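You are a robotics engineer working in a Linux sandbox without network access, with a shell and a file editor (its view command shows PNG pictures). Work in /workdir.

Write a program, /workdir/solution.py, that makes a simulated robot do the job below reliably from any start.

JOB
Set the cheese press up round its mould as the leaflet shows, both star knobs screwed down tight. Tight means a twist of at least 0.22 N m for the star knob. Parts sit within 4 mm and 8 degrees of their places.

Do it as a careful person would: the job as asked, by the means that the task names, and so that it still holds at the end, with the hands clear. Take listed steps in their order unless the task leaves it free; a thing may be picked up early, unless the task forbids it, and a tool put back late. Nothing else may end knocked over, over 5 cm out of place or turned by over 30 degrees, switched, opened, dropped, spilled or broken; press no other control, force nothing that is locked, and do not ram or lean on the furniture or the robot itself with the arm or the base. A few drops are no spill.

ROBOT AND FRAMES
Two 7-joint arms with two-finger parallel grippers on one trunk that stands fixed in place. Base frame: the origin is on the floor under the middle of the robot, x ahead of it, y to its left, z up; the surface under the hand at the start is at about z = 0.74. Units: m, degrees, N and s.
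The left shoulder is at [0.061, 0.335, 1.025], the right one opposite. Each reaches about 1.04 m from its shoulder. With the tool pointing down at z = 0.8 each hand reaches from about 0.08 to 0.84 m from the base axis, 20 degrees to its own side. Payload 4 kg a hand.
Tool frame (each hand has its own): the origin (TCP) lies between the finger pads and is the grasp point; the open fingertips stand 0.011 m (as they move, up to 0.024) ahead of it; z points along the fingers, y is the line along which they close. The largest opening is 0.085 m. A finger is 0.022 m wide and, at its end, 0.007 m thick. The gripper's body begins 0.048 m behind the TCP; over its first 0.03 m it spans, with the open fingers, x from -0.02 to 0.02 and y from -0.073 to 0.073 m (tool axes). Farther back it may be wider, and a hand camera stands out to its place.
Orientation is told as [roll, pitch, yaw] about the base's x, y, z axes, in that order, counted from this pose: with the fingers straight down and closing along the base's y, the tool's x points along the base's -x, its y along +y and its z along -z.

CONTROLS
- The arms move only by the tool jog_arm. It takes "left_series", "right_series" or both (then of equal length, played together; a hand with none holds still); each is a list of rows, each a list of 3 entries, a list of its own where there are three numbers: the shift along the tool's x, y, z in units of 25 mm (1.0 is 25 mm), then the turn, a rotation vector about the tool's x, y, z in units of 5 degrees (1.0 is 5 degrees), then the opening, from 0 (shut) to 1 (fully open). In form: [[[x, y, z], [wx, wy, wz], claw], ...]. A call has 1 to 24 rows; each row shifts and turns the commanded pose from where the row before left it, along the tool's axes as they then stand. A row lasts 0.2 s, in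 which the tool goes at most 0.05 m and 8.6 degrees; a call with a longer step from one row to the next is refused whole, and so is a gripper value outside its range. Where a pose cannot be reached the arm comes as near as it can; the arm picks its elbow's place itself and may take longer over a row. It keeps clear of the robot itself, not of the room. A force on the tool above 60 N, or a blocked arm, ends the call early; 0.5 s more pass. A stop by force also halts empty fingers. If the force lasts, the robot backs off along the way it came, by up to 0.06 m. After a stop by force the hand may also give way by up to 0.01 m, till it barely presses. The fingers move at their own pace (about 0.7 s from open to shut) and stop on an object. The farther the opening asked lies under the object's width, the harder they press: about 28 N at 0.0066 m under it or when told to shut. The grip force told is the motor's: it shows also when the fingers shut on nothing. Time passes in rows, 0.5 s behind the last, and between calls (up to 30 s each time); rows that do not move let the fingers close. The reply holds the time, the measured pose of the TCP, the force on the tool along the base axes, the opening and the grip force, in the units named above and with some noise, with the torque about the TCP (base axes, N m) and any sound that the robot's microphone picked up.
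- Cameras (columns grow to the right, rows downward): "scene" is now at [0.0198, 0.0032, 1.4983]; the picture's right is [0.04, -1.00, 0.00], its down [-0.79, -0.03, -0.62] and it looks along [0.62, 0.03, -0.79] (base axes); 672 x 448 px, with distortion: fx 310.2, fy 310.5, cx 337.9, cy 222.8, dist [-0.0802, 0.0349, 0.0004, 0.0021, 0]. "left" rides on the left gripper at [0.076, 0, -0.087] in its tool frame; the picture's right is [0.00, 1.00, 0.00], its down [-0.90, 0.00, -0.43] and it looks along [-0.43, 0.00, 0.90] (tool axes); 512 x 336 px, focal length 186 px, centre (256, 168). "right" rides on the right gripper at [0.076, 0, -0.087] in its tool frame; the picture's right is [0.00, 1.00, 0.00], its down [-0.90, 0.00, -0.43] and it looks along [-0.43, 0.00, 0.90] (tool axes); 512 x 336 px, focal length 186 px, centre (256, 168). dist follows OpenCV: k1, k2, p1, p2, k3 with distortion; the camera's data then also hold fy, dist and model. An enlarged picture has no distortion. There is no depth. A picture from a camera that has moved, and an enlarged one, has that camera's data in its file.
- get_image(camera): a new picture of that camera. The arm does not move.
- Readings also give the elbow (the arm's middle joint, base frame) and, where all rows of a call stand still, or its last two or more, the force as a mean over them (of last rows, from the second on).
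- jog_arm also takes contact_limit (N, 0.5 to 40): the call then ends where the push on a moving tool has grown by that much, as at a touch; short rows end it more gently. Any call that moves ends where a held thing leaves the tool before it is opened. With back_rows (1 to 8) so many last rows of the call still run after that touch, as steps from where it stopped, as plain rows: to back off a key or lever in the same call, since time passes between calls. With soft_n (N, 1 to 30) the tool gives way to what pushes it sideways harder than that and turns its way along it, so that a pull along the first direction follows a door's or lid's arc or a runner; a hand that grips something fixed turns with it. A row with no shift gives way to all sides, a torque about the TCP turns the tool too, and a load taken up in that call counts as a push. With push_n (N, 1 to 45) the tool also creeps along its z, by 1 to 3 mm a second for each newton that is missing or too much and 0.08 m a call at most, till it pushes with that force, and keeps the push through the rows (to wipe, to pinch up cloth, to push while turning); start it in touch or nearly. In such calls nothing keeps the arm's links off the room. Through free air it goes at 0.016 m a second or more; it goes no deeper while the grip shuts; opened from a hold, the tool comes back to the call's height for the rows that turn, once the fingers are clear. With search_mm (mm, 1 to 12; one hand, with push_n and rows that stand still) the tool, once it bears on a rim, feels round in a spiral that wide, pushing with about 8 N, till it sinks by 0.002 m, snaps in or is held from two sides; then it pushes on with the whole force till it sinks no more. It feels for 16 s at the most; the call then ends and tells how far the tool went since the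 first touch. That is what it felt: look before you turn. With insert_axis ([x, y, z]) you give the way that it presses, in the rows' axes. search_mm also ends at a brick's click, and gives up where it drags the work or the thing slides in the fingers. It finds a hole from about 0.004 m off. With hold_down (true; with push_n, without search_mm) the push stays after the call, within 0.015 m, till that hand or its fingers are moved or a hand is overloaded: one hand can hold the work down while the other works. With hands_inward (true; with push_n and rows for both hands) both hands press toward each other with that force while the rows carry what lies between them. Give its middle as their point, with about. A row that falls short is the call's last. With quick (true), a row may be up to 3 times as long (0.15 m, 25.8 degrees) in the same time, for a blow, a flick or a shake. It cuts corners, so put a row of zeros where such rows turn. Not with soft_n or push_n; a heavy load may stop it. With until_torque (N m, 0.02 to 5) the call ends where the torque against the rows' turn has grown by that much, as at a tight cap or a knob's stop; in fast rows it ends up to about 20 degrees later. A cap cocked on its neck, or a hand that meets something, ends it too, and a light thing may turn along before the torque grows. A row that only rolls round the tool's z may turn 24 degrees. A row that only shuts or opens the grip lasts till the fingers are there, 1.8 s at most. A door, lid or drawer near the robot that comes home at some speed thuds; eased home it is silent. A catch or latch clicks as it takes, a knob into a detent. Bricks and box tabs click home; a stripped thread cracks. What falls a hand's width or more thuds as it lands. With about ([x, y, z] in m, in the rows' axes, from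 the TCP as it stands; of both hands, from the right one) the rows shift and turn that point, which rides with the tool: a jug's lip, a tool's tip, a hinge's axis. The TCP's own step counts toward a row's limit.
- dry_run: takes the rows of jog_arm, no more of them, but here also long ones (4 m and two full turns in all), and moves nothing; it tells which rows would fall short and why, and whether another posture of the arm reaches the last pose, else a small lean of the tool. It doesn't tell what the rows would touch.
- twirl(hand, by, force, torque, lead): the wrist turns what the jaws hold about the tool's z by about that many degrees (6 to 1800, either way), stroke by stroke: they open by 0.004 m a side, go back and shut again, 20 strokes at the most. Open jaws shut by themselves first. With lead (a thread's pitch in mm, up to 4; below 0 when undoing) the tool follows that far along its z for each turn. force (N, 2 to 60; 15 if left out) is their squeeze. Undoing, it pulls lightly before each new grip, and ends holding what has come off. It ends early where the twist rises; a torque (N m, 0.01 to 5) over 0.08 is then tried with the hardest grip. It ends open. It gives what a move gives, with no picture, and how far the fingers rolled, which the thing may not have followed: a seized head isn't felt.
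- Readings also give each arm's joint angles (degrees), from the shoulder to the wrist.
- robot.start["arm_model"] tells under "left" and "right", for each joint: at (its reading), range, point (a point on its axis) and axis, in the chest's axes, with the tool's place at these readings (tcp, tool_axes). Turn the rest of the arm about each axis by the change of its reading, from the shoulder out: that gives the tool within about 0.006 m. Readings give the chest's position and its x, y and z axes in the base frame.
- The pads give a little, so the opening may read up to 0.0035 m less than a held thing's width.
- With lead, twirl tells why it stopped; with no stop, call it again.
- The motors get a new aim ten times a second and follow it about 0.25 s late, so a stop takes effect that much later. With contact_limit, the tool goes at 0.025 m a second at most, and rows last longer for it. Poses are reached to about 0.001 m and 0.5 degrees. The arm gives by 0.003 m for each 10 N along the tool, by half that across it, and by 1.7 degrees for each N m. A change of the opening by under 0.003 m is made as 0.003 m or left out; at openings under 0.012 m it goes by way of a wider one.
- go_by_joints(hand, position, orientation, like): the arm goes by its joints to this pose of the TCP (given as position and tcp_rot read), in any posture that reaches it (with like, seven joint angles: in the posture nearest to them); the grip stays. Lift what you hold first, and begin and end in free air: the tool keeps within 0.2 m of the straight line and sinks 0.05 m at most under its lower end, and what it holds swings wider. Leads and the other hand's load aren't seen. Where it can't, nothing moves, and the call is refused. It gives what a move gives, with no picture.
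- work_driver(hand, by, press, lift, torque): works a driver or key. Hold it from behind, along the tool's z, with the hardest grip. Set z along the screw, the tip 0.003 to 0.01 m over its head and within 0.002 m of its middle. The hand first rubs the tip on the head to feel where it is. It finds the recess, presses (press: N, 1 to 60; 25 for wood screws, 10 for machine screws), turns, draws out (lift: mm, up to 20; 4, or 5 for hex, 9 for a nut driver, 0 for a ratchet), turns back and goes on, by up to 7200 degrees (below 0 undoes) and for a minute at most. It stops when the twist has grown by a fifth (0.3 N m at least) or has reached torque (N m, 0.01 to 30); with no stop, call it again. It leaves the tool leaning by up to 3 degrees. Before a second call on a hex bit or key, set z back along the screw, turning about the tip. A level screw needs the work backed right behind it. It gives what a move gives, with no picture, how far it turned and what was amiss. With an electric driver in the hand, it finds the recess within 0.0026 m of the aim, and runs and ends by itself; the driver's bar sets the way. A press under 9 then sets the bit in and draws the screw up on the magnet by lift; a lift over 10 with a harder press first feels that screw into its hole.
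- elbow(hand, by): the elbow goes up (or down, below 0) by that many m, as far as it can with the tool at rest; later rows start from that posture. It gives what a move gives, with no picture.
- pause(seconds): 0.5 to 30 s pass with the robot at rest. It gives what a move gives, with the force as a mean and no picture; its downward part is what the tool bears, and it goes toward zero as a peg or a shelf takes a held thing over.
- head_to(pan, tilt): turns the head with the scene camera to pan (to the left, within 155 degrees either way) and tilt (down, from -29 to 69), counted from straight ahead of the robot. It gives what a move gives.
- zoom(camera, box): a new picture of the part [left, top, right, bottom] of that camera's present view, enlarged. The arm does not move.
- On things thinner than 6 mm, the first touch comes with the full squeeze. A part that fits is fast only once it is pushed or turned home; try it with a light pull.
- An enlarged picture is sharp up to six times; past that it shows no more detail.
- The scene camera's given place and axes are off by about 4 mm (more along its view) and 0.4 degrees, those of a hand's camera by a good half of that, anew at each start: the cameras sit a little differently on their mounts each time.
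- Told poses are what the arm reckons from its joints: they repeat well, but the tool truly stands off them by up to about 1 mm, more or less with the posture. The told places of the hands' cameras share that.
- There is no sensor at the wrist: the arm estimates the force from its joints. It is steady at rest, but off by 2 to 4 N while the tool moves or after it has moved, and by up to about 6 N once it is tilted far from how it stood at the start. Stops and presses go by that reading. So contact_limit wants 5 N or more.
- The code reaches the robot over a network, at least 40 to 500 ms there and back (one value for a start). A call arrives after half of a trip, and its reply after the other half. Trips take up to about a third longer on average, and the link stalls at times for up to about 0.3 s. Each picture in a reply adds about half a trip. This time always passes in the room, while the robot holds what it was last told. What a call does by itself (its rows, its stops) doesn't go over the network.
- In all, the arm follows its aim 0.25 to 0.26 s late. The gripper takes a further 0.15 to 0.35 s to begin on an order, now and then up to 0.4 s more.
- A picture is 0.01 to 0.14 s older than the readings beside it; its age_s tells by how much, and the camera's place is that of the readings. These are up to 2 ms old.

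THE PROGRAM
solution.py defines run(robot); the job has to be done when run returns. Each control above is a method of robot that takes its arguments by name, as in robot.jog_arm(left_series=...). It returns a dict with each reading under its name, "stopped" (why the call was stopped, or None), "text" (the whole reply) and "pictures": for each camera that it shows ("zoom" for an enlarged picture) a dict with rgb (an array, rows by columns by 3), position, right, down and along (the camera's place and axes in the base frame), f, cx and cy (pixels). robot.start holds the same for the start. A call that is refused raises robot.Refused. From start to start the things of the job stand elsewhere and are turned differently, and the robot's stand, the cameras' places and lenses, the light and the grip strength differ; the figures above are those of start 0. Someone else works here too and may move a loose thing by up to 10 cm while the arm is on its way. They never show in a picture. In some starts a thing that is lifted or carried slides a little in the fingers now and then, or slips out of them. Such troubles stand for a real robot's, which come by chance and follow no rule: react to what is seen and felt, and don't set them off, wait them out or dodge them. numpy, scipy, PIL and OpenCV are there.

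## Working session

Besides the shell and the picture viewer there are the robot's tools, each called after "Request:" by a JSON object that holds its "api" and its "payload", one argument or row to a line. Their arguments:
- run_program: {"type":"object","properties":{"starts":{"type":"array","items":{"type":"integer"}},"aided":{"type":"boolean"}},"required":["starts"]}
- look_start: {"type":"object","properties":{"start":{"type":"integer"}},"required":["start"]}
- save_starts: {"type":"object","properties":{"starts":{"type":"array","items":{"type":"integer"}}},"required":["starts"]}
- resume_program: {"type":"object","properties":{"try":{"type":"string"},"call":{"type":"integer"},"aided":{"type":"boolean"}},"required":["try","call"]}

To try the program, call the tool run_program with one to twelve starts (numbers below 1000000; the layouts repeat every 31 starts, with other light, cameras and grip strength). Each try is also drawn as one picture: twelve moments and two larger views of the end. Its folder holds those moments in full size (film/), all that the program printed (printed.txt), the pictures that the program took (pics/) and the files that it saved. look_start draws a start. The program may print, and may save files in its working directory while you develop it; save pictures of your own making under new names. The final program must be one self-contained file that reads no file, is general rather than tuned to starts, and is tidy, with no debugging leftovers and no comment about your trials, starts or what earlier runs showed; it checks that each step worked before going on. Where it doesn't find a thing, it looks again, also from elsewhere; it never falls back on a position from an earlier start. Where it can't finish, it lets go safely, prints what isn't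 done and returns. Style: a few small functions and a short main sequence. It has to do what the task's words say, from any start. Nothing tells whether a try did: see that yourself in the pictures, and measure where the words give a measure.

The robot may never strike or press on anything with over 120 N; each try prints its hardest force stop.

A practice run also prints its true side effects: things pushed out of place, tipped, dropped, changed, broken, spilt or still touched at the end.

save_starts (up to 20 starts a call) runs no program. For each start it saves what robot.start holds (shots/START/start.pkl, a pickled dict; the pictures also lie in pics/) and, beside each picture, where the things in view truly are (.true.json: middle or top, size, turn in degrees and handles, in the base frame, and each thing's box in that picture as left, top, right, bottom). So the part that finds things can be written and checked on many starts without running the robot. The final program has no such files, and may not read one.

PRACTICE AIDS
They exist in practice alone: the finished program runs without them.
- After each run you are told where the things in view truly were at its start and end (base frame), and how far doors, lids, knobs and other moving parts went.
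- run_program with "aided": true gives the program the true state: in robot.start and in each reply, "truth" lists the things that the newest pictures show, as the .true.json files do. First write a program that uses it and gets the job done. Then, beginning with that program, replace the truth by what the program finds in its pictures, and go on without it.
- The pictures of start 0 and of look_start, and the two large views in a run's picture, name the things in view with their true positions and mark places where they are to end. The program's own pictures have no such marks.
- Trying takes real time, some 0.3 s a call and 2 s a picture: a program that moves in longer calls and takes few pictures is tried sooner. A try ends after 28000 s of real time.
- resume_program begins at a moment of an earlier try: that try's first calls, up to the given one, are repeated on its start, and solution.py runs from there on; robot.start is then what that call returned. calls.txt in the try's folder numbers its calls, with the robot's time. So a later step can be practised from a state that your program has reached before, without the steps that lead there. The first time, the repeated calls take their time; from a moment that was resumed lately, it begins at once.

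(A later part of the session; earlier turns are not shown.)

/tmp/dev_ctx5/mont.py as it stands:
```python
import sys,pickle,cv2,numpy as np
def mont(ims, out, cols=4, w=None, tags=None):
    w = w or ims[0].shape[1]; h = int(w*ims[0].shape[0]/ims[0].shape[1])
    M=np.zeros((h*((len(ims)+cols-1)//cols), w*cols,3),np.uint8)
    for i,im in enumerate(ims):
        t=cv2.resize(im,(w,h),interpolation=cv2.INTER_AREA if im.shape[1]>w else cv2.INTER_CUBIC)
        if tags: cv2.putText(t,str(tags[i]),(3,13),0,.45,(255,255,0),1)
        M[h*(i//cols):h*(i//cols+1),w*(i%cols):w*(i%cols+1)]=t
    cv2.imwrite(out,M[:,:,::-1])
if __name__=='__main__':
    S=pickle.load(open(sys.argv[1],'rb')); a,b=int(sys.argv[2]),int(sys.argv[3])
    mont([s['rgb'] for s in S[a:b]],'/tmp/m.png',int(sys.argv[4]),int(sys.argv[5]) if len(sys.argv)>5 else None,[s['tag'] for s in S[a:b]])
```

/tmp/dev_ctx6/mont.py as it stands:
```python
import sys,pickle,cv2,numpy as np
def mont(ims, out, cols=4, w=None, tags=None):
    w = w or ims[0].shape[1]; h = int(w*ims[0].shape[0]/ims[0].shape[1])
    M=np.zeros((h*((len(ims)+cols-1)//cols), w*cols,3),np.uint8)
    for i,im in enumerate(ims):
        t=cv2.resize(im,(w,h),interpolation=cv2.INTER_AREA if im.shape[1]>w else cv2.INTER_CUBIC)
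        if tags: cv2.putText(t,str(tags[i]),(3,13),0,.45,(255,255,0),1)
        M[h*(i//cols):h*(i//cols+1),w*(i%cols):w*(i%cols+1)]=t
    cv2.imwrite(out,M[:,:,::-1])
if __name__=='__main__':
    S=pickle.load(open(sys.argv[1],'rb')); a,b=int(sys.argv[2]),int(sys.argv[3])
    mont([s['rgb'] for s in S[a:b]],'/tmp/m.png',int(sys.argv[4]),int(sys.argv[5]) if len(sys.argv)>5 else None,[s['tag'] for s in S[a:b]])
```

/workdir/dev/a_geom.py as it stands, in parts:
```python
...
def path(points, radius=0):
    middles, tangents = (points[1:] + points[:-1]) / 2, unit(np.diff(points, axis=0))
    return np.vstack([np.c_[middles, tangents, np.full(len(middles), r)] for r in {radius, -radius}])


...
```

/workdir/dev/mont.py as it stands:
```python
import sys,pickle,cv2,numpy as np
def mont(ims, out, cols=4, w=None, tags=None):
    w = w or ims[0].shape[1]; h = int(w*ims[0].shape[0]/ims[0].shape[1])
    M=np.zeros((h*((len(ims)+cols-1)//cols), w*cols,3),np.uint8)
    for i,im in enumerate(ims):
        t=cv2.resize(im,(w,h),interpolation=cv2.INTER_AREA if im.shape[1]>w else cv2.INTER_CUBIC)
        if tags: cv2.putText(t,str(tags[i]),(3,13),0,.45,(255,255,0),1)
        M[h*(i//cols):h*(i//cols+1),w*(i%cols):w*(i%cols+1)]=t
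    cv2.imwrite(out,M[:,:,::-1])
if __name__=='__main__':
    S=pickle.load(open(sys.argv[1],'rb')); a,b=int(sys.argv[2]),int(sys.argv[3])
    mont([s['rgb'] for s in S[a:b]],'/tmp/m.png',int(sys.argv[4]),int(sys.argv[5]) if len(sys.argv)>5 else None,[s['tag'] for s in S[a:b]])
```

Request:
{"api": "run_program", "payload": {
  "starts": [93,94,95,96,97,98,99,100,101,102,103,104]
}}

```text
start 93: the program ran to its end; ended at 2031 s after 842 calls; force stops 0; side effects: none; picture: runs/028_start93/film.png
truly, at the start (base frame, m): cheese press base middle [0.635, -0.01, 0.834], turned -90.0 degrees; whey tray middle [0.466, 0.377, 0.76], turned -50.0 degrees; filled cheese mould middle [0.68, -0.195, 0.775], turned -90.0 degrees; blue follower disc middle [0.698, -0.375, 0.766], turned -165.0 degrees; pusher block middle [0.777, 0.307, 0.757], turned -40.0 degrees; pale pressure bar middle [0.533, -0.01, 0.765], turned -90.0 degrees; red gauge pin middle [0.59, -0.2, 0.782], turned -90.0 degrees; spring cup middle [0.481, 0.211, 0.755], turned -147.0 degrees; steel spring middle [0.598, 0.289, 0.765], turned 6.0 degrees; spring cup middle [0.471, -0.164, 0.755], turned 101.0 degrees; steel spring middle [0.629, -0.386, 0.765], turned -93.0 degrees; dark top bar middle [0.43, -0.087, 0.752], turned -95.0 degrees; star knob middle [0.575, 0.132, 0.759], turned 117.0 degrees; star knob middle [0.533, -0.411, 0.751], turned 110.0 degrees; grey parts board middle [0.595, -0.01, 0.752], turned -90.0 degrees; cheese press leaflet middle [0.871, -0.014, 0.873], turned -89.0 degrees
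truly, at the end (base frame, m): cheese press base middle [0.62, -0.005, 0.834], turned -97.0 degrees; whey tray middle [0.621, -0.006, 0.781], turned 42.0 degrees; filled cheese mould middle [0.622, -0.006, 0.799], turned 133.0 degrees; blue follower disc middle [0.622, -0.005, 0.82], turned -61.0 degrees; pusher block middle [0.622, -0.006, 0.829], turned -77.0 degrees; pale pressure bar middle [0.62, -0.006, 0.853], turned -97.0 degrees; red gauge pin middle [0.619, -0.006, 0.881], turned -27.0 degrees; spring cup middle [0.629, 0.075, 0.865], turned 115.0 degrees; steel spring middle [0.63, 0.075, 0.878], turned -93.0 degrees; spring cup middle [0.61, -0.087, 0.865], turned 4.0 degrees; steel spring middle [0.609, -0.086, 0.879], turned -81.0 degrees; dark top bar middle [0.619, -0.005, 0.9], turned 83.0 degrees; star knob middle [0.63, 0.076, 0.915], turned 2.0 degrees; star knob middle [0.61, -0.087, 0.916], turned 84.0 degrees
Trying again: the base is not where it was.
Trying again: the base is not where it was.
Trying again: the fingers missed the knob.
Trying again: the fingers missed the knob.
Trying again: the fingers missed the knob.
Trying again: the fingers missed the knob.
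Trying again: the fingers missed the knob.
Trying again: the fingers missed the knob.
Trying again: the fingers missed the knob.
Trying again: the fingers missed the knob.
Not done: the knobs could not be tightened. The knobs are not tight. Parts not in place: none.
real 3824.2455456256866 cpu 542.01577558

start 94: the program did not end by itself; ended at 34 s after 20 calls; force stops 0; side effects: none; picture: runs/028_start94/film.png
truly, at the start (base frame, m): cheese press base middle [0.599, -0.056, 0.834], turned 95.0 degrees; whey tray middle [0.615, 0.142, 0.76], turned -90.0 degrees; filled cheese mould middle [0.626, -0.228, 0.775], turned -90.0 degrees; blue follower disc middle [0.601, -0.441, 0.764], turned 100.0 degrees; pusher block middle [0.715, 0.217, 0.757], turned 54.0 degrees; pale pressure bar middle [0.478, -0.043, 0.765], turned -90.0 degrees; red gauge pin middle [0.536, -0.233, 0.782], turned -90.0 degrees; spring cup middle [0.611, 0.341, 0.755], turned -80.0 degrees; steel spring middle [0.462, 0.308, 0.765], turned -4.0 degrees; spring cup middle [0.402, -0.278, 0.755], turned 40.0 degrees; steel spring middle [0.672, -0.369, 0.765], turned 129.0 degrees; dark top bar middle [0.422, 0.041, 0.762], turned -91.0 degrees; star knob middle [0.514, 0.256, 0.759], turned 116.0 degrees; star knob middle [0.459, -0.311, 0.759], turned -176.0 degrees; grey parts board middle [0.54, -0.043, 0.752], turned -90.0 degrees; cheese press leaflet middle [0.821, -0.058, 0.873], turned -88.0 degrees
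truly, at the end (base frame, m): cheese press base middle [0.599, -0.056, 0.834], turned 95.0 degrees; whey tray middle [0.615, 0.142, 0.76], turned -90.0 degrees; filled cheese mould middle [0.626, -0.228, 0.775], turned -90.0 degrees; blue follower disc middle [0.601, -0.441, 0.764], turned 100.0 degrees; pusher block middle [0.715, 0.217, 0.757], turned 54.0 degrees; pale pressure bar middle [0.478, -0.043, 0.765], turned -90.0 degrees; red gauge pin middle [0.536, -0.233, 0.782], turned -90.0 degrees; spring cup middle [0.611, 0.341, 0.755], turned -80.0 degrees; steel spring middle [0.462, 0.308, 0.765], turned -4.0 degrees; spring cup middle [0.402, -0.278, 0.755], turned 40.0 degrees; steel spring middle [0.672, -0.369, 0.765], turned 129.0 degrees; dark top bar middle [0.422, 0.041, 0.762], turned -91.0 degrees; star knob middle [0.514, 0.256, 0.759], turned 116.0 degrees; star knob middle [0.459, -0.311, 0.759], turned -176.0 degrees; grey parts board middle [0.54, -0.043, 0.752], turned -90.0 degrees; cheese press leaflet middle [0.821, -0.058, 0.873], turned -88.0 degrees

start 95: the program ran to its end; ended at 1952 s after 782 calls; force stops 0; side effects: none; picture: runs/028_start95/film.png
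truly, at the start (base frame, m): cheese press base middle [0.619, -0.031, 0.834], turned -92.0 degrees; whey tray middle [0.659, 0.153, 0.76], turned -92.0 degrees; filled cheese mould middle [0.679, -0.186, 0.775], turned -93.0 degrees; blue follower disc middle [0.622, -0.296, 0.766], turned -116.0 degrees; pusher block middle [0.793, 0.233, 0.757], turned 137.0 degrees; pale pressure bar middle [0.517, -0.028, 0.765], turned -92.0 degrees; red gauge pin middle [0.568, -0.219, 0.782], turned -92.0 degrees; spring cup middle [0.432, -0.161, 0.755], turned 30.0 degrees; steel spring middle [0.58, 0.171, 0.765], turned -79.0 degrees; spring cup middle [0.594, -0.183, 0.755], turned 166.0 degrees; steel spring middle [0.519, -0.336, 0.765], turned -75.0 degrees; dark top bar middle [0.42, 0.054, 0.751], turned 88.0 degrees; star knob middle [0.583, 0.32, 0.759], turned -84.0 degrees; star knob middle [0.527, -0.396, 0.759], turned 32.0 degrees; grey parts board middle [0.579, -0.03, 0.752], turned -92.0 degrees
truly, at the end (base frame, m): cheese press base middle [0.612, -0.036, 0.834], turned -96.0 degrees; whey tray middle [0.613, -0.036, 0.781], turned -42.0 degrees; filled cheese mould middle [0.613, -0.037, 0.799], turned -134.0 degrees; blue follower disc middle [0.613, -0.037, 0.82], turned 115.0 degrees; pusher block middle [0.614, -0.037, 0.829], turned 65.0 degrees; pale pressure bar middle [0.612, -0.036, 0.853], turned -96.0 degrees; red gauge pin middle [0.612, -0.036, 0.881], turned 174.0 degrees; spring cup middle [0.621, 0.046, 0.864], turned -171.0 degrees; steel spring middle [0.621, 0.046, 0.878], turned 54.0 degrees; spring cup middle [0.604, -0.117, 0.865], turned 32.0 degrees; steel spring middle [0.603, -0.116, 0.879], turned 36.0 degrees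; dark top bar middle [0.612, -0.035, 0.9], turned -96.0 degrees; star knob middle [0.621, 0.046, 0.915], turned -86.0 degrees; star knob middle [0.604, -0.117, 0.916], turned 115.0 degrees
Trying again: the mould does not go in.
Trying again: the spring is not where it was expected.
Trying again: no way was found to take the dark bar.
The press is set up and both knobs are tight.
real 3884.73623585701 cpu 430.746545444

start 96: the program ran to its end; ended at 1383 s after 573 calls; force stops 0; side effects: none; picture: runs/028_start96/film.png
truly, at the start (base frame, m): cheese press base middle [0.567, 0.049, 0.834], turned -89.0 degrees; whey tray middle [0.404, 0.287, 0.76], turned -91.0 degrees; filled cheese mould middle [0.722, -0.245, 0.765], turned -127.0 degrees; blue follower disc middle [0.58, -0.232, 0.766], turned -13.0 degrees; pusher block middle [0.64, 0.431, 0.767], turned -59.0 degrees; pale pressure bar middle [0.465, 0.048, 0.765], turned -89.0 degrees; red gauge pin middle [0.524, -0.142, 0.782], turned -89.0 degrees; spring cup middle [0.429, 0.42, 0.755], turned -97.0 degrees; steel spring middle [0.475, 0.396, 0.765], turned 5.0 degrees; spring cup middle [0.464, -0.16, 0.755], turned 15.0 degrees; steel spring middle [0.584, -0.373, 0.751], turned -174.0 degrees; dark top bar middle [0.382, -0.049, 0.756], turned -85.0 degrees; star knob middle [0.569, 0.424, 0.759], turned -59.0 degrees; star knob middle [0.519, -0.333, 0.759], turned 55.0 degrees; grey parts board middle [0.527, 0.048, 0.752], turned -89.0 degrees; cheese press leaflet middle [0.824, 0.068, 0.873], turned -89.0 degrees
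truly, at the end (base frame, m): cheese press base middle [0.564, 0.052, 0.834], turned -88.0 degrees; whey tray middle [0.564, 0.052, 0.781], turned -10.0 degrees; filled cheese mould middle [0.564, 0.053, 0.8], turned -100.0 degrees; blue follower disc middle [0.564, 0.052, 0.821], turned -107.0 degrees; pusher block middle [0.564, 0.052, 0.83], turned -132.0 degrees; pale pressure bar middle [0.564, 0.053, 0.854], turned -88.0 degrees; red gauge pin middle [0.564, 0.052, 0.882], turned -128.0 degrees; spring cup middle [0.561, 0.134, 0.866], turned -141.0 degrees; steel spring middle [0.561, 0.135, 0.88], turned -27.0 degrees; spring cup middle [0.567, -0.03, 0.866], turned 154.0 degrees; steel spring middle [0.568, -0.03, 0.88], turned -76.0 degrees; dark top bar middle [0.564, 0.053, 0.901], turned 92.0 degrees; star knob middle [0.561, 0.134, 0.923], turned -179.0 degrees; star knob middle [0.559, -0.134, 0.759], turned 178.0 degrees
Trying again: the knob slipped out.
Trying again: the right arm refused to move: row 1 steps farther than a row can; nothing moved.
Trying again: the right arm refused to move: row 1 steps farther than a row can; nothing moved.
Trying again: the right arm refused to move: row 1 steps farther than a row can; nothing moved.
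Trying again: the knob slipped out.
Trying again: the right arm refused to move: row 1 steps farther than a row can; nothing moved.
Trying again: the right arm refused to move: row 1 steps farther than a row can; nothing moved.
Trying again: the right arm refused to move: row 1 steps farther than a row can; nothing moved.
Trying again: the knob slipped out.
Not done: the knob could not be put in its place. The knobs are not tight. Parts not in place: knob.
real 2182.547297477722 cpu 398.541003721

start 97: the program ran to its end; ended at 2547 s after 1272 calls; force stops 0; side effects: none; picture: runs/028_start97/film.png
truly, at the start (base frame, m): cheese press base middle [0.679, 0.054, 0.834], turned -90.0 degrees; whey tray middle [0.681, 0.251, 0.76], turned 20.0 degrees; filled cheese mould middle [0.723, -0.132, 0.775], turned -90.0 degrees; blue follower disc middle [0.507, -0.27, 0.766], turned -4.0 degrees; pusher block middle [0.801, 0.35, 0.764], turned 9.0 degrees; pale pressure bar middle [0.577, 0.054, 0.765], turned -90.0 degrees; red gauge pin middle [0.633, -0.136, 0.782], turned -90.0 degrees; spring cup middle [0.486, 0.249, 0.753], turned -54.0 degrees; steel spring middle [0.573, 0.273, 0.765], turned -15.0 degrees; spring cup middle [0.594, -0.124, 0.755], turned 36.0 degrees; steel spring middle [0.543, -0.201, 0.765], turned 27.0 degrees; dark top bar middle [0.524, 0.055, 0.764], turned -90.0 degrees; star knob middle [0.48, 0.298, 0.751], turned 86.0 degrees; star knob middle [0.588, -0.314, 0.759], turned 143.0 degrees; grey parts board middle [0.639, 0.054, 0.752], turned -90.0 degrees
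truly, at the end (base frame, m): cheese press base middle [0.707, 0.012, 0.834], turned -139.0 degrees; whey tray middle [0.706, 0.011, 0.781], turned -45.0 degrees; filled cheese mould middle [0.706, 0.011, 0.799], turned -50.0 degrees; blue follower disc middle [0.705, 0.011, 0.82], turned 48.0 degrees; pusher block middle [0.705, 0.012, 0.829], turned -25.0 degrees; pale pressure bar middle [0.707, 0.012, 0.853], turned -139.0 degrees; red gauge pin middle [0.707, 0.013, 0.881], turned -34.0 degrees; spring cup middle [0.769, 0.066, 0.864], turned 52.0 degrees; steel spring middle [0.769, 0.066, 0.878], turned -149.0 degrees; spring cup middle [0.645, -0.041, 0.865], turned 38.0 degrees; steel spring middle [0.646, -0.041, 0.879], turned -79.0 degrees; dark top bar middle [0.708, 0.012, 0.9], turned -139.0 degrees; star knob middle [0.769, 0.065, 0.915], turned -143.0 degrees; star knob middle [0.645, -0.042, 0.916], turned 165.0 degrees
Trying again: the tray is no longer there.
Trying again: the knob is not where it was.
Trying again: the knob does not run down.
The press is set up and both knobs are tight.
real 5550.955178022385 cpu 592.4669191

start 98: the program did not end by itself; ended at 35 s after 20 calls; force stops 0; side effects: none; picture: runs/028_start98/film.png
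truly, at the start (base frame, m): cheese press base middle [0.735, 0.07, 0.834], turned -90.0 degrees; whey tray middle [0.77, 0.255, 0.76], turned -90.0 degrees; filled cheese mould middle [0.78, -0.115, 0.775], turned -90.0 degrees; blue follower disc middle [0.712, -0.24, 0.766], turned -10.0 degrees; pusher block middle [0.771, 0.423, 0.767], turned 141.0 degrees; pale pressure bar middle [0.633, 0.07, 0.765], turned -90.0 degrees; red gauge pin middle [0.69, -0.12, 0.782], turned -90.0 degrees; spring cup middle [0.687, 0.302, 0.755], turned -64.0 degrees; steel spring middle [0.661, 0.406, 0.765], turned -17.0 degrees; spring cup middle [0.653, -0.133, 0.755], turned 47.0 degrees; steel spring middle [0.785, -0.282, 0.765], turned -103.0 degrees; dark top bar middle [0.58, 0.07, 0.764], turned -90.0 degrees; star knob middle [0.581, 0.331, 0.759], turned -131.0 degrees; star knob middle [0.688, -0.331, 0.751], turned 128.0 degrees; grey parts board middle [0.695, 0.07, 0.752], turned -90.0 degrees
truly, at the end (base frame, m): cheese press base middle [0.735, 0.07, 0.834], turned -90.0 degrees; whey tray middle [0.77, 0.255, 0.76], turned -90.0 degrees; filled cheese mould middle [0.78, -0.115, 0.775], turned -90.0 degrees; blue follower disc middle [0.712, -0.24, 0.766], turned -10.0 degrees; pusher block middle [0.771, 0.423, 0.767], turned 141.0 degrees; pale pressure bar middle [0.633, 0.07, 0.765], turned -90.0 degrees; red gauge pin middle [0.69, -0.12, 0.782], turned -90.0 degrees; spring cup middle [0.687, 0.302, 0.755], turned -64.0 degrees; steel spring middle [0.661, 0.406, 0.765], turned -17.0 degrees; spring cup middle [0.653, -0.133, 0.755], turned 47.0 degrees; steel spring middle [0.785, -0.282, 0.765], turned -103.0 degrees; dark top bar middle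 [0.58, 0.07, 0.764], turned -90.0 degrees; star knob middle [0.581, 0.331, 0.759], turned -131.0 degrees; star knob middle [0.688, -0.331, 0.751], turned 128.0 degrees; grey parts board middle [0.695, 0.07, 0.752], turned -90.0 degrees; cheese press leaflet middle [0.967, 0.075, 0.873], turned -91.0 degrees

start 99: the program ran to its end; ended at 1448 s after 466 calls; force stops 0; side effects: none; picture: runs/028_start99/film.png
truly, at the start (base frame, m): cheese press base middle [0.687, -0.048, 0.834], turned 87.0 degrees; whey tray middle [0.67, 0.125, 0.76], turned -90.0 degrees; filled cheese mould middle [0.761, -0.366, 0.772], turned 165.0 degrees; blue follower disc middle [0.514, -0.447, 0.766], turned 61.0 degrees; pusher block middle [0.788, 0.196, 0.757], turned -41.0 degrees; pale pressure bar middle [0.533, -0.06, 0.765], turned -90.0 degrees; red gauge pin middle [0.59, -0.25, 0.782], turned -90.0 degrees; spring cup middle [0.439, 0.167, 0.752], turned 102.0 degrees; steel spring middle [0.57, 0.137, 0.765], turned -111.0 degrees; spring cup middle [0.439, -0.271, 0.752], turned -129.0 degrees; steel spring middle [0.601, -0.315, 0.765], turned 18.0 degrees; dark top bar middle [0.423, -0.001, 0.746], turned -89.0 degrees; star knob middle [0.492, 0.2, 0.759], turned 22.0 degrees; star knob middle [0.68, -0.297, 0.759], turned 87.0 degrees; grey parts board middle [0.595, -0.06, 0.752], turned -90.0 degrees
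truly, at the end (base frame, m): cheese press base middle [0.685, -0.047, 0.834], turned 88.0 degrees; whey tray middle [0.684, -0.047, 0.781], turned -28.0 degrees; filled cheese mould middle [0.683, -0.047, 0.8], turned 176.0 degrees; blue follower disc middle [0.682, -0.047, 0.821], turned -169.0 degrees; pusher block middle [0.682, -0.047, 0.83], turned -44.0 degrees; pale pressure bar middle [0.684, -0.047, 0.854], turned -93.0 degrees; red gauge pin middle [0.684, -0.047, 0.882], turned -23.0 degrees; spring cup middle [0.688, 0.035, 0.866], turned -123.0 degrees; steel spring middle [0.687, 0.034, 0.88], turned -33.0 degrees; spring cup middle [0.682, -0.129, 0.866], turned 99.0 degrees; steel spring middle [0.682, -0.129, 0.88], turned 179.0 degrees; dark top bar middle [0.423, -0.001, 0.746], turned -89.0 degrees; star knob middle [0.492, 0.2, 0.759], turned 22.0 degrees; star knob middle [0.68, -0.297, 0.759], turned 87.0 degrees
Trying again: the mould is not where it was expected.
Trying again: no way was found to take the dark bar.
Trying again: no way was found to take the dark bar.
Trying again: no way was found to take the dark bar.
Trying again: no way was found to take the dark bar.
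Trying again: no way was found to take the dark bar.
Trying again: no way was found to take the dark bar.
Trying again: no way was found to take the dark bar.
Trying again: no way was found to take the dark bar.
Trying again: no way was found to take the dark bar.
Not done: the dark bar could not be put in its place. The knobs are not tight. Parts not in place: dark bar, knob, knob.
real 2104.918046474457 cpu 431.492205261

start 100: the program did not end by itself; ended at 35 s after 20 calls; force stops 0; side effects: none; picture: runs/028_start100/film.png
truly, at the start (base frame, m): cheese press base middle [0.585, -0.01, 0.834], turned -90.0 degrees; whey tray middle [0.62, 0.175, 0.76], turned -90.0 degrees; filled cheese mould middle [0.622, -0.185, 0.775], turned 88.0 degrees; blue follower disc middle [0.483, -0.412, 0.763], turned 92.0 degrees; pusher block middle [0.656, 0.32, 0.767], turned 28.0 degrees; pale pressure bar middle [0.483, -0.01, 0.765], turned -90.0 degrees; red gauge pin middle [0.54, -0.2, 0.782], turned -90.0 degrees; spring cup middle [0.416, 0.362, 0.755], turned -92.0 degrees; steel spring middle [0.523, 0.216, 0.765], turned 170.0 degrees; spring cup middle [0.54, -0.161, 0.755], turned 130.0 degrees; steel spring middle [0.588, -0.367, 0.765], turned 47.0 degrees; dark top bar middle [0.404, -0.116, 0.756], turned 110.0 degrees; star knob middle [0.581, 0.37, 0.759], turned -56.0 degrees; star knob middle [0.424, -0.288, 0.759], turned 77.0 degrees; grey parts board middle [0.545, -0.01, 0.752], turned -90.0 degrees
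truly, at the end (base frame, m): cheese press base middle [0.585, -0.01, 0.834], turned -90.0 degrees; whey tray middle [0.62, 0.175, 0.76], turned -90.0 degrees; filled cheese mould middle [0.622, -0.185, 0.775], turned 88.0 degrees; blue follower disc middle [0.483, -0.412, 0.763], turned 92.0 degrees; pusher block middle [0.656, 0.32, 0.767], turned 28.0 degrees; pale pressure bar middle [0.483, -0.01, 0.765], turned -90.0 degrees; red gauge pin middle [0.54, -0.2, 0.782], turned -90.0 degrees; spring cup middle [0.416, 0.362, 0.755], turned -92.0 degrees; steel spring middle [0.523, 0.216, 0.765], turned 170.0 degrees; spring cup middle [0.54, -0.161, 0.755], turned 130.0 degrees; steel spring middle [0.588, -0.367, 0.765], turned 47.0 degrees; dark top bar middle [0.404, -0.116, 0.756], turned 110.0 degrees; star knob middle [0.581, 0.37, 0.759], turned -56.0 degrees; star knob middle [0.424, -0.288, 0.759], turned 77.0 degrees; grey parts board middle [0.545, -0.01, 0.752], turned -90.0 degrees; cheese press leaflet middle [0.819, -0.101, 0.873], turned -91.0 degrees

start 101: the program ran to its end; ended at 1208 s after 455 calls; force stops 0; side effects: none; picture: runs/028_start101/film.png
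truly, at the start (base frame, m): cheese press base middle [0.627, 0.031, 0.834], turned -88.0 degrees; whey tray middle [0.579, 0.363, 0.76], turned 176.0 degrees; filled cheese mould middle [0.677, -0.152, 0.775], turned -88.0 degrees; blue follower disc middle [0.577, -0.351, 0.766], turned 37.0 degrees; pusher block middle [0.788, 0.296, 0.757], turned 88.0 degrees; pale pressure bar middle [0.525, 0.028, 0.765], turned -88.0 degrees; red gauge pin middle [0.587, -0.16, 0.782], turned -88.0 degrees; spring cup middle [0.495, 0.299, 0.755], turned -1.0 degrees; steel spring middle [0.483, -0.003, 0.765], turned 124.0 degrees; spring cup middle [0.545, -0.135, 0.755], turned -148.0 degrees; steel spring middle [0.731, -0.3, 0.765], turned 76.0 degrees; dark top bar middle [0.416, -0.066, 0.746], turned -86.0 degrees; star knob middle [0.553, 0.225, 0.759], turned -157.0 degrees; star knob middle [0.578, -0.26, 0.759], turned -179.0 degrees; grey parts board middle [0.587, 0.03, 0.752], turned -88.0 degrees; cheese press leaflet middle [0.869, -0.041, 0.873], turned -89.0 degrees
truly, at the end (base frame, m): cheese press base middle [0.627, 0.031, 0.834], turned -88.0 degrees; whey tray middle [0.626, 0.032, 0.781], turned 117.0 degrees; filled cheese mould middle [0.627, 0.032, 0.8], turned -38.0 degrees; blue follower disc middle [0.627, 0.032, 0.821], turned 148.0 degrees; pusher block middle [0.627, 0.032, 0.83], turned 164.0 degrees; pale pressure bar middle [0.627, 0.032, 0.854], turned -88.0 degrees; red gauge pin middle [0.626, 0.032, 0.882], turned -168.0 degrees; spring cup middle [0.624, 0.113, 0.866], turned -87.0 degrees; steel spring middle [0.624, 0.113, 0.88], turned 156.0 degrees; spring cup middle [0.63, -0.051, 0.866], turned -18.0 degrees; steel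 spring middle [0.63, -0.051, 0.88], turned -71.0 degrees; dark top bar middle [0.416, -0.066, 0.746], turned -86.0 degrees; star knob middle [0.553, 0.225, 0.759], turned -157.0 degrees; star knob middle [0.578, -0.26, 0.759], turned -179.0 degrees
Trying again: the mould is not where it was expected.
Trying again: no way was found to take the dark bar.
Trying again: no way was found to take the dark bar.
Trying again: no way was found to take the dark bar.
Trying again: no way was found to take the dark bar.
Trying again: no way was found to take the dark bar.
Trying again: no way was found to take the dark bar.
Trying again: no way was found to take the dark bar.
Trying again: no way was found to take the dark bar.
Trying again: no way was found to take the dark bar.
Not done: the dark bar could not be put in its place. The knobs are not tight. Parts not in place: dark bar, knob, knob.
real 1943.745855808258 cpu 439.069013077

start 102: the program ran to its end; ended at 950 s after 278 calls; force stops 0; side effects: none; picture: runs/028_start102/film.png
truly, at the start (base frame, m): cheese press base middle [0.652, 0.051, 0.834], turned 94.0 degrees; whey tray middle [0.658, 0.233, 0.76], turned -89.0 degrees; filled cheese mould middle [0.78, -0.24, 0.765], turned -10.0 degrees; blue follower disc middle [0.542, -0.322, 0.766], turned 112.0 degrees; pusher block middle [0.783, 0.378, 0.757], turned -33.0 degrees; pale pressure bar middle [0.547, 0.116, 0.763], turned -90.0 degrees; red gauge pin middle [0.584, -0.143, 0.782], turned -89.0 degrees; spring cup middle [0.502, -0.089, 0.755], turned 167.0 degrees; steel spring middle [0.607, 0.426, 0.765], turned -42.0 degrees; spring cup middle [0.449, -0.205, 0.755], turned 92.0 degrees; steel spring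 middle [0.573, -0.23, 0.765], turned -53.0 degrees; dark top bar middle [0.427, -0.04, 0.752], turned 91.0 degrees; star knob middle [0.56, 0.337, 0.759], turned 141.0 degrees; star knob middle [0.624, -0.354, 0.751], turned -30.0 degrees; grey parts board middle [0.586, 0.047, 0.752], turned -89.0 degrees; cheese press leaflet middle [0.855, 0.044, 0.873], turned -90.0 degrees
truly, at the end (base frame, m): cheese press base middle [0.652, 0.051, 0.834], turned 94.0 degrees; whey tray middle [0.651, 0.051, 0.781], turned -39.0 degrees; filled cheese mould middle [0.65, 0.052, 0.8], turned 15.0 degrees; blue follower disc middle [0.65, 0.052, 0.821], turned -85.0 degrees; pusher block middle [0.65, 0.052, 0.83], turned -39.0 degrees; pale pressure bar middle [0.547, 0.116, 0.763], turned -90.0 degrees; red gauge pin middle [0.584, -0.143, 0.782], turned -89.0 degrees; spring cup middle [0.502, -0.089, 0.755], turned 167.0 degrees; steel spring middle [0.607, 0.426, 0.765], turned -42.0 degrees; spring cup middle [0.449, -0.205, 0.755], turned 92.0 degrees; steel spring middle [0.573, -0.23, 0.765], turned -53.0 degrees; dark top bar middle [0.427, -0.04, 0.752], turned 91.0 degrees; star knob middle [0.56, 0.337, 0.759], turned 141.0 degrees; star knob middle [0.624, -0.354, 0.751], turned -30.0 degrees
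Trying again: no way was found to take the pale bar.
Trying again: no way was found to take the pale bar.
Trying again: no way was found to take the pale bar.
Trying again: no way was found to take the pale bar.
Trying again: no way was found to take the pale bar.
Trying again: no way was found to take the pale bar.
Trying again: no way was found to take the pale bar.
Trying again: no way was found to take the pale bar.
Trying again: no way was found to take the pale bar.
Not done: the pale bar could not be put in its place. The knobs are not tight. Parts not in place: pale bar, spring cup, spring cup, spring, spring, pin, dark bar, knob, knob.
real 1607.6775641441345 cpu 408.39327572

start 103: the program ran to its end; ended at 1962 s after 689 calls; force stops 0; side effects: none; picture: runs/028_start103/film.png
truly, at the start (base frame, m): cheese press base middle [0.585, -0.11, 0.834], turned -90.0 degrees; whey tray middle [0.62, 0.075, 0.76], turned -90.0 degrees; filled cheese mould middle [0.63, -0.295, 0.775], turned -90.0 degrees; blue follower disc middle [0.601, -0.399, 0.766], turned -26.0 degrees; pusher block middle [0.644, 0.269, 0.767], turned -75.0 degrees; pale pressure bar middle [0.483, -0.11, 0.765], turned -90.0 degrees; red gauge pin middle [0.54, -0.3, 0.782], turned -90.0 degrees; spring cup middle [0.541, -0.259, 0.755], turned 173.0 degrees; steel spring middle [0.489, 0.12, 0.765], turned 50.0 degrees; spring cup middle [0.407, -0.26, 0.755], turned 15.0 degrees; steel spring middle [0.64, -0.478, 0.765], turned 56.0 degrees; dark top bar middle [0.43, -0.11, 0.764], turned -90.0 degrees; star knob middle [0.423, 0.129, 0.759], turned -174.0 degrees; star knob middle [0.549, -0.48, 0.759], turned 47.0 degrees; grey parts board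 middle [0.545, -0.11, 0.752], turned -90.0 degrees
truly, at the end (base frame, m): cheese press base middle [0.597, -0.114, 0.834], turned -106.0 degrees; whey tray middle [0.598, -0.114, 0.781], turned -142.0 degrees; filled cheese mould middle [0.598, -0.114, 0.799], turned -67.0 degrees; blue follower disc middle [0.597, -0.115, 0.82], turned 97.0 degrees; pusher block middle [0.597, -0.115, 0.829], turned -76.0 degrees; pale pressure bar middle [0.597, -0.114, 0.853], turned 74.0 degrees; red gauge pin middle [0.597, -0.114, 0.881], turned 81.0 degrees; spring cup middle [0.619, -0.035, 0.864], turned -168.0 degrees; steel spring middle [0.618, -0.035, 0.878], turned -176.0 degrees; spring cup middle [0.575, -0.193, 0.865], turned 126.0 degrees; steel spring middle [0.574, -0.192, 0.879], turned 136.0 degrees; dark top bar middle [0.597, -0.114, 0.9], turned -106.0 degrees; star knob middle [0.62, -0.035, 0.915], turned -1.0 degrees; star knob middle [0.575, -0.193, 0.916], turned 107.0 degrees
Trying again: the follower is not where it was expected.
The press is set up and both knobs are tight.
real 3922.745328426361 cpu 397.490545065

start 104: the program ran to its end; ended at 1337 s after 542 calls; force stops 0; side effects: none; picture: runs/028_start104/film.png
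truly, at the start (base frame, m): cheese press base middle [0.735, 0.09, 0.834], turned -90.0 degrees; whey tray middle [0.77, 0.275, 0.76], turned -90.0 degrees; filled cheese mould middle [0.804, -0.11, 0.775], turned -67.0 degrees; blue follower disc middle [0.601, -0.219, 0.766], turned 23.0 degrees; pusher block middle [0.879, 0.389, 0.757], turned 39.0 degrees; pale pressure bar middle [0.633, 0.09, 0.765], turned -90.0 degrees; red gauge pin middle [0.69, -0.1, 0.782], turned -90.0 degrees; spring cup middle [0.537, 0.285, 0.751], turned 142.0 degrees; steel spring middle [0.663, 0.275, 0.765], turned 71.0 degrees; spring cup middle [0.537, -0.14, 0.751], turned -51.0 degrees; steel spring middle [0.583, -0.142, 0.765], turned -137.0 degrees; dark top bar middle [0.51, 0.121, 0.746], turned -86.0 degrees; star knob middle [0.691, 0.45, 0.759], turned 14.0 degrees; star knob middle [0.757, -0.298, 0.759], turned -48.0 degrees; grey parts board middle [0.695, 0.09, 0.752], turned -90.0 degrees
truly, at the end (base frame, m): cheese press base middle [0.734, 0.081, 0.834], turned -95.0 degrees; whey tray middle [0.733, 0.081, 0.781], turned -88.0 degrees; filled cheese mould middle [0.733, 0.081, 0.8], turned -42.0 degrees; blue follower disc middle [0.732, 0.081, 0.821], turned 109.0 degrees; pusher block middle [0.731, 0.08, 0.83], turned 19.0 degrees; pale pressure bar middle [0.733, 0.081, 0.854], turned -95.0 degrees; red gauge pin middle [0.844, -0.025, 0.754], turned -59.0 degrees; spring cup middle [0.741, 0.163, 0.866], turned 36.0 degrees; steel spring middle [0.741, 0.162, 0.88], turned 128.0 degrees; spring cup middle [0.726, 0.0, 0.866], turned 171.0 degrees; steel spring middle [0.725, -0.001, 0.88], turned 171.0 degrees; dark top bar middle [0.51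, 0.121, 0.746], turned -86.0 degrees; star knob middle [0.691, 0.45, 0.759], turned 14.0 degrees; star knob middle [0.757, -0.298, 0.759], turned -48.0 degrees
Trying again: the base is not where it was.
Trying again: the pin is not where it was expected.
Trying again: the pin is not where it was expected.
Trying again: the pin is not where it was expected.
Trying again: the pin is not where it was expected.
Trying again: the pin is not where it was expected.
Trying again: the pin is not where it was expected.
Trying again: no way was found to take the pin.
Trying again: the pin is out of reach.
Trying again: no way was found to take the pin.
Not done: the pin could not be put in its place. The knobs are not tight. Parts not in place: pin, dark bar, knob, knob.
real 2173.490008831024 cpu 375.011361679
```

```bash
cd /workdir
cat runs/028_start94/printed.txt | tail -12; for s in 99 101 102; do grep -E "inspect (dark|pale) bar|plan (dark|pale)" runs/028_start$s/log.txt | tail -3; done
```

```text
[1370 r2028 c409] plan dark bar inf None
[1432 r2094 c430] inspect dark bar 0.65 2 [423.03  -1.35 740.42] 1.33 [2.17 0.9  1.01]
[1432 r2095 c431] plan dark bar inf None
[1141 r1871 c417] plan dark bar inf None
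[1194 r1934 c438] inspect dark bar 0.67 2 [415.35 -66.48 739.8 ] 2.36 [ 2.29 -1.9  -0.28]
[1194 r1935 c439] plan dark bar inf None
[864 r1489 c373] plan pale bar inf None
[935 r1596 c407] inspect pale bar 0.80 2 [543.34 117.15 755.96] 26.50 [1.77 0.16 0.18]
[935 r1597 c408] plan pale bar inf None
```

```bash
cd /workdir; ls runs/028_start94; cat runs/028_start94/calls.txt | tail -8 | cut -c1-200; cat runs/028_start94/log.txt; tail -3 runs/028_start98/log.txt;  tail -3 runs/028_start100/log.txt; grep -E "  base" runs/028_start93/log.txt | head -5
```

```text
calls.txt
film
film.png
log.txt
pics
printed.txt
solution.py
v001_base.jpg
v002_base.jpg
views.pkl
13 13.8 s zoom
14 14.0 s zoom
15 14.2 s zoom
16 26.6 s jog_arm
17 27.8 s jog_arm
18 27.9 s zoom
19 33.5 s jog_arm
20 33.6 s zoom
[0 r3 c1] calibrated left 0.89 [ 0.97 -0.94 -2.67 -0.11 -0.06 -0.04]
[7 r10 c2] calibrated right 0.90 [ 2.99 -0.98 -4.83  0.13  0.11  0.01]
[12 r36 c8]   survey base [(1.14, [601.0, -56.0, 831.0], 0)]
[27 r46 c9]     OFF [-2.58  2.01 -1.57 -0.36  0.19  0.16]
[34 r62 c11]   base 0.46 [-1.23  0.98 -0.    0.    0.    0.04]
[34 r62 c11] board 0.43 [535.79 -42.74 740.  ] 90.89 [725.77 -59.79 740.  ] [598.81 -55.72 750.  ]
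[12 r56 c8]   survey base [(1.14, [735.0, 68.0, 825.0], 0)]
[34 r79 c11]   base 0.46 [ 0.4   0.43  0.    0.   -0.01  0.24]
[34 r79 c11] board 0.38 [682.21  63.81 740.  ] 90.09 [868.21  76.12 740.  ] [734.57  68.75 750.  ]
[12 r27 c9]   survey base [(1.12, [586.0, -3.0, 832.0], 1)]
[34 r54 c11]   base 0.55 [ 0.58 -6.96 -0.   -0.    0.   -0.07]
[34 r54 c11] board 0.43 [540.73 -10.08 740.  ] 90.11 [726.72 -97.7  740.  ] [585.01 -10.13 750.  ]
[34 r52 c11]   base 0.45 [ 0.42 -1.36  0.   -0.   -0.    0.08]
[100 r363 c66]   base 0.60 [-0.37 -0.45  0.    0.   -0.    0.34]
[119 r394 c72]   base 0.61 [-1.34  0.23 -0.    0.   -0.   -0.7 ]
[168 r455 c80]   base 0.62 [2.11 0.07 0.   0.   0.   0.  ]
[184 r486 c86]   base 0.49 [-0.45 -0.86  0.    0.    0.    0.39]
```

```bash
cd /workdir; free -m | head -2; cat /sys/fs/cgroup/memory.max /sys/fs/cgroup/memory.events 2>/dev/null; f() { sed -E 's/^\[([0-9]+) r[0-9]+ c[0-9]+\] +/\1 /; s/  +/ /g' | cut -c1-${1:-150}; }; grep -B4 -A0 "TROUBLE the base" runs/028_start93/log.txt | f; echo; grep -n "TROUBLE the fingers" runs/028_start93/log.txt | head -2; grep -B14 -A12 -m1 "TROUBLE the fingers" runs/028_start93/log.txt | f
```

```text
               total        used        free      shared  buff/cache   available
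Mem:            3984         353        3569          13         293        3631
1474 truth []
1481 STOP left jog_arm stopped in row 8 (left hand): the torque grew by the amount asked; the commanded pose is now th [629.6 77.2 935.2] [1.1 1.6 0.4
1481 turned 15.10 True [-1.69 -5.25 0.07] [1.1 1.6 0.4] -0.16 32.80
1483 base 0.24 [-21.46 -1.04 0. -0. -0. -13.91]
1483 TROUBLE the base is not where it was
1492 ends [(0, 0.57, 160), (179, 0.35, 42)]
1492 inspect knob 0.57 2 [629.83 76.11 906.44] 0.33 [-1.42 -6.3 0.74]
1492 base 0.16 [-7.64 -8.06 -0. -0. 0. -5.72]
1492 TROUBLE the base is not where it was

367:[1612 r3354 c384] TROUBLE the fingers missed the knob
386:[1670 r3420 c407] TROUBLE the fingers missed the knob
1561 base 0.81 [-0.74 0.04 -0. -0. -0. 0.2 ]
1561 placed knob [-0. -0.67 -7.3 ] 0.33
1582 OFF [-6.11 -8.81 0.52 0.22 -0.01 0. ]
1584 OFF [-5.01 -9.21 0.02 0.1 0.03 68.7 ]
1584 ends [(1, 0.52, 132), (179, 0.35, 38)]
1584 inspect knob 0.52 2 [610.23 -87.2 906.74] 0.61 [ 0.77 -1.03 0.24]
1584 base 0.79 [ 0.25 -0.58 0. 0. -0. -0.21]
1584 placed knob [ 0.09 0.08 -7.26] 0.61
1584 strokes 3.47 left 0.00 76.54 210
1606 OFF [-14.59 23.88 3.72 -0.1 0.03 -6.44]
1606 base 0.65 [-0.27 -0.68 -0. -0. -0. 0.18]
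1606 knob 0.70 -0.20 [ 0.3 2.06 -0.9 ] 157.71
1609 OFF [-11.17 19.36 30.62 -0.52 -0.37 -4.24]
1610 OFF [-9.67 19.56 29.02 -0.52 -0.38 -3.74]
1612 TROUBLE the fingers missed the knob
1614 OFF [ -9.67 19.76 -20.68 -0.51 -0.39 -7.2 ]
1616 OFF [ -8.57 19.56 -19.58 -0.99 -0.43 69.8 ]
1616 ends [(1, 0.58, 93), (179, 0.51, 66)]
1616 inspect knob 0.58 2 [630. 77.18 906.92] 1.14 [ 0.08 0.16 -0.79]
1616 base 0.65 [ 0.03 -0.2 -0. -0. -0. -0.07]
1616 placed knob [ 0.2 1.95 -7.08] 1.14
1640 OFF [-5.54 -8.4 1.98 0.22 -0.01 0.1 ]
1642 OFF [-3.14 -8.6 1.58 0.15 -0.18 65.1 ]
1642 ends [(1, 0.56, 153), (179, 0.35, 41)]
1642 inspect knob 0.56 2 [610.74 -86.92 907.69] 0.87 [ 0.46 1.2 -0.06]
1642 base 0.70 [ 0.37 0.71 0. 0. -0. -0.17]
1642 placed knob [ 0.56 0.52 -6.31] 0.87
```

```bash
cd /workdir; f() { sed -E 's/^\[([0-9]+) r[0-9]+ c[0-9]+\] +/\1 /; s/  +/ /g' | cut -c1-${1:-150}; }; for d in runs/028_*; do echo "== $d $(grep -c OFF $d/log.txt)"; grep -E "OFF|TIGHT travel" $d/log.txt | f 60 | head -9 | tr '\n' ';'; echo; done; sed -n '/^\[149[2-9]/,/^\[1584/p' runs/028_start93/log.txt | f 130 | grep -v ends | head -24
```

```text
== runs/028_start100 0

== runs/028_start101 0

== runs/028_start102 0

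== runs/028_start103 1
98 OFF [ 2.53 2.15 -2.95 0.48 0.29 0.49];
== runs/028_start104 4
820 OFF [ 0.57 0.19 6. -0.54 -0.24 0.13];829 OFF [ 0.3 -0.33 5.81 -0.31 -0.14 0.18];847 OFF [ 0.5 1.1 -6. 0.21 0.01 0.46];848 OFF [-1.7 -2.3 -4.2 0.34 -0.01 1.03];
== runs/028_start93 63
849 OFF [-1.9 -0.4 -4.8 0.1 -0.2 1.38];854 OFF [-0.64 -0.35 -4.52 0.05 0.06 0.02];1560 OFF [-13.69 21.15 1.81 -0.4 -0.11 0.1 ];1561 OFF [-12.09 20.95 1.31 -0.42 0.09 75.9 ];1582 OFF [-6.11 -8.81 0.52 0.22 -0.01 0. ];1584 OFF [-5.01 -9.21 0.02 0.1 0.03 68.7 ];1606 OFF [-14.59 23.88 3.72 -0.1 0.03 -6.44];1609 OFF [-11.17 19.36 30.62 -0.52 -0.37 -4.24];1610 OFF [-9.67 19.56 29.02 -0.52 -0.38 -3.74];
== runs/028_start94 1
27 OFF [-2.58 2.01 -1.57 -0.36 0.19 0.16];
== runs/028_start95 7
256 OFF [ 0.84 -0.47 7.04 -0.27 -0.61 0.11];276 OFF [ 0.12 3.38 -4.3 0.43 0.35 0.25];283 OFF [ 2. -1.49 12.7 -0.03 -0.63 -0.02];302 OFF [ 3. 1.2 -8.5 0.64 -0.3 3.37];304 OFF [-3.1 -5.2 -3.4 -0.93 0.27 -0.29];418 OFF [-2.25 3.01 0.23 0.14 0.04 0.3 ];1118 OFF [ 0.38 0.75 3.54 -0.16 -0.05 -0.03];
== runs/028_start96 18
924 OFF [ -3.92 -23.44 -16.08 0.1 -0.01 -15.09];928 OFF [ -1.05 -33.94 10.86 0.24 -0.18 -14.59];948 OFF [ 0.86 -19.23 -6.17 2.14 2.69 -11.7 ];1002 OFF [ -3.79 -26.23 -16.08 0.13 -0.18 -17.55];1006 OFF [ 1.49 -37.64 9.57 -0.3 0.01 -17.15];1026 OFF [ 0.58 -19.27 -6.77 1.92 2.49 -11.4 ];1069 OFF [ -5.16 -27.36 -16.68 0.21 -0.24 -20.16];1089 OFF [ 1.43 -12.49 -4.4 1.29 1.3 -7.41];1167 OFF [ 3.55 -27.96 -1.17 1.91 4.11 -15.22];
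== runs/028_start97 1
26 OFF [ 1.16 -0.58 3.69 -0.22 -0.11 0.06];
== runs/028_start98 0

== runs/028_start99 1
46 OFF [-3.02 2.03 -1.74 -0.26 0.32 0.18];
1492 inspect knob 0.57 2 [629.83 76.11 906.44] 0.33 [-1.42 -6.3 0.74]
1492 base 0.16 [-7.64 -8.06 -0. -0. 0. -5.72]
1492 TROUBLE the base is not where it was
1515 base 0.19 [-5.04 -4.15 0. 0. -0. 0.25]
1524 survey base [(0.8, [620.0, -5.0, 834.0], 0)]
1544 base 0.39 [ 0.71 0.2 0. -0. -0. 0.23]
1560 OFF [-13.69 21.15 1.81 -0.4 -0.11 0.1 ]
1561 OFF [-12.09 20.95 1.31 -0.42 0.09 75.9 ]
1561 inspect knob 0.56 2 [629.64 76.04 906.7 ] 0.33 [-1.66 -6.35 1. ]
1561 base 0.81 [-0.74 0.04 -0. -0. -0. 0.2 ]
1561 placed knob [-0. -0.67 -7.3 ] 0.33
1582 OFF [-6.11 -8.81 0.52 0.22 -0.01 0. ]
1584 OFF [-5.01 -9.21 0.02 0.1 0.03 68.7 ]
```

```bash
cd /workdir; ls runs/028_start93/film; sed -n '/^66[0-9] /p' runs/028_start93/calls.txt | head -3; awk '$2>1480 && $2<1615 && $4!="zoom"' runs/028_start93/calls.txt | tr '\n' ';' | cut -c1-1500
```

```text
00_0s.png
01_76s.png
02_139s.png
03_206s.png
04_332s.png
05_463s.png
06_735s.png
07_1005s.png
08_1243s.png
09_1452s.png
10_1806s.png
11_2031s.png
660 1607.1 s zoom
661 1608.7 s jog_arm
662 1609.5 s jog_arm
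606 1481.1 s jog_arm;607 1482.9 s jog_arm;609 1485.7 s jog_arm;610 1486.9 s jog_arm;611 1488.6 s jog_arm;614 1492.4 s jog_arm;617 1502.5 s jog_arm;618 1507.3 s jog_arm;620 1513.1 s jog_arm;621 1514.9 s jog_arm;623 1522.8 s jog_arm;624 1524.0 s jog_arm;631 1534.3 s jog_arm;632 1535.9 s jog_arm;634 1541.7 s jog_arm;635 1543.5 s jog_arm;637 1551.6 s jog_arm;638 1552.8 s jog_arm;639 1559.4 s jog_arm;640 1560.2 s jog_arm;643 1561.4 s jog_arm;646 1574.7 s jog_arm;647 1575.8 s jog_arm;648 1581.4 s jog_arm;649 1582.5 s jog_arm;652 1583.9 s jog_arm;655 1597.9 s jog_arm;656 1599.1 s jog_arm;657 1604.6 s jog_arm;658 1605.5 s jog_arm;661 1608.7 s jog_arm;662 1609.5 s jog_arm;663 1611.7 s jog_arm;664 1613.5 s jog_arm;665 1614.4 s jog_arm;
```

```bash
cd /workdir; python3 -c "
import sys,cv2
sys.path.insert(0,'dev')
from mont import mont
F=['runs/028_start93/film/09_1452s.png','runs/028_start93/film/10_1806s.png','runs/028_start93/film/11_2031s.png','runs/028_start96/film/10_*.png']
import glob
mont([cv2.imread(glob.glob(f)[0])[:,:,::-1] for f in F],'/tmp/m.png',2,640,F)"
```

```text
(no output)
```

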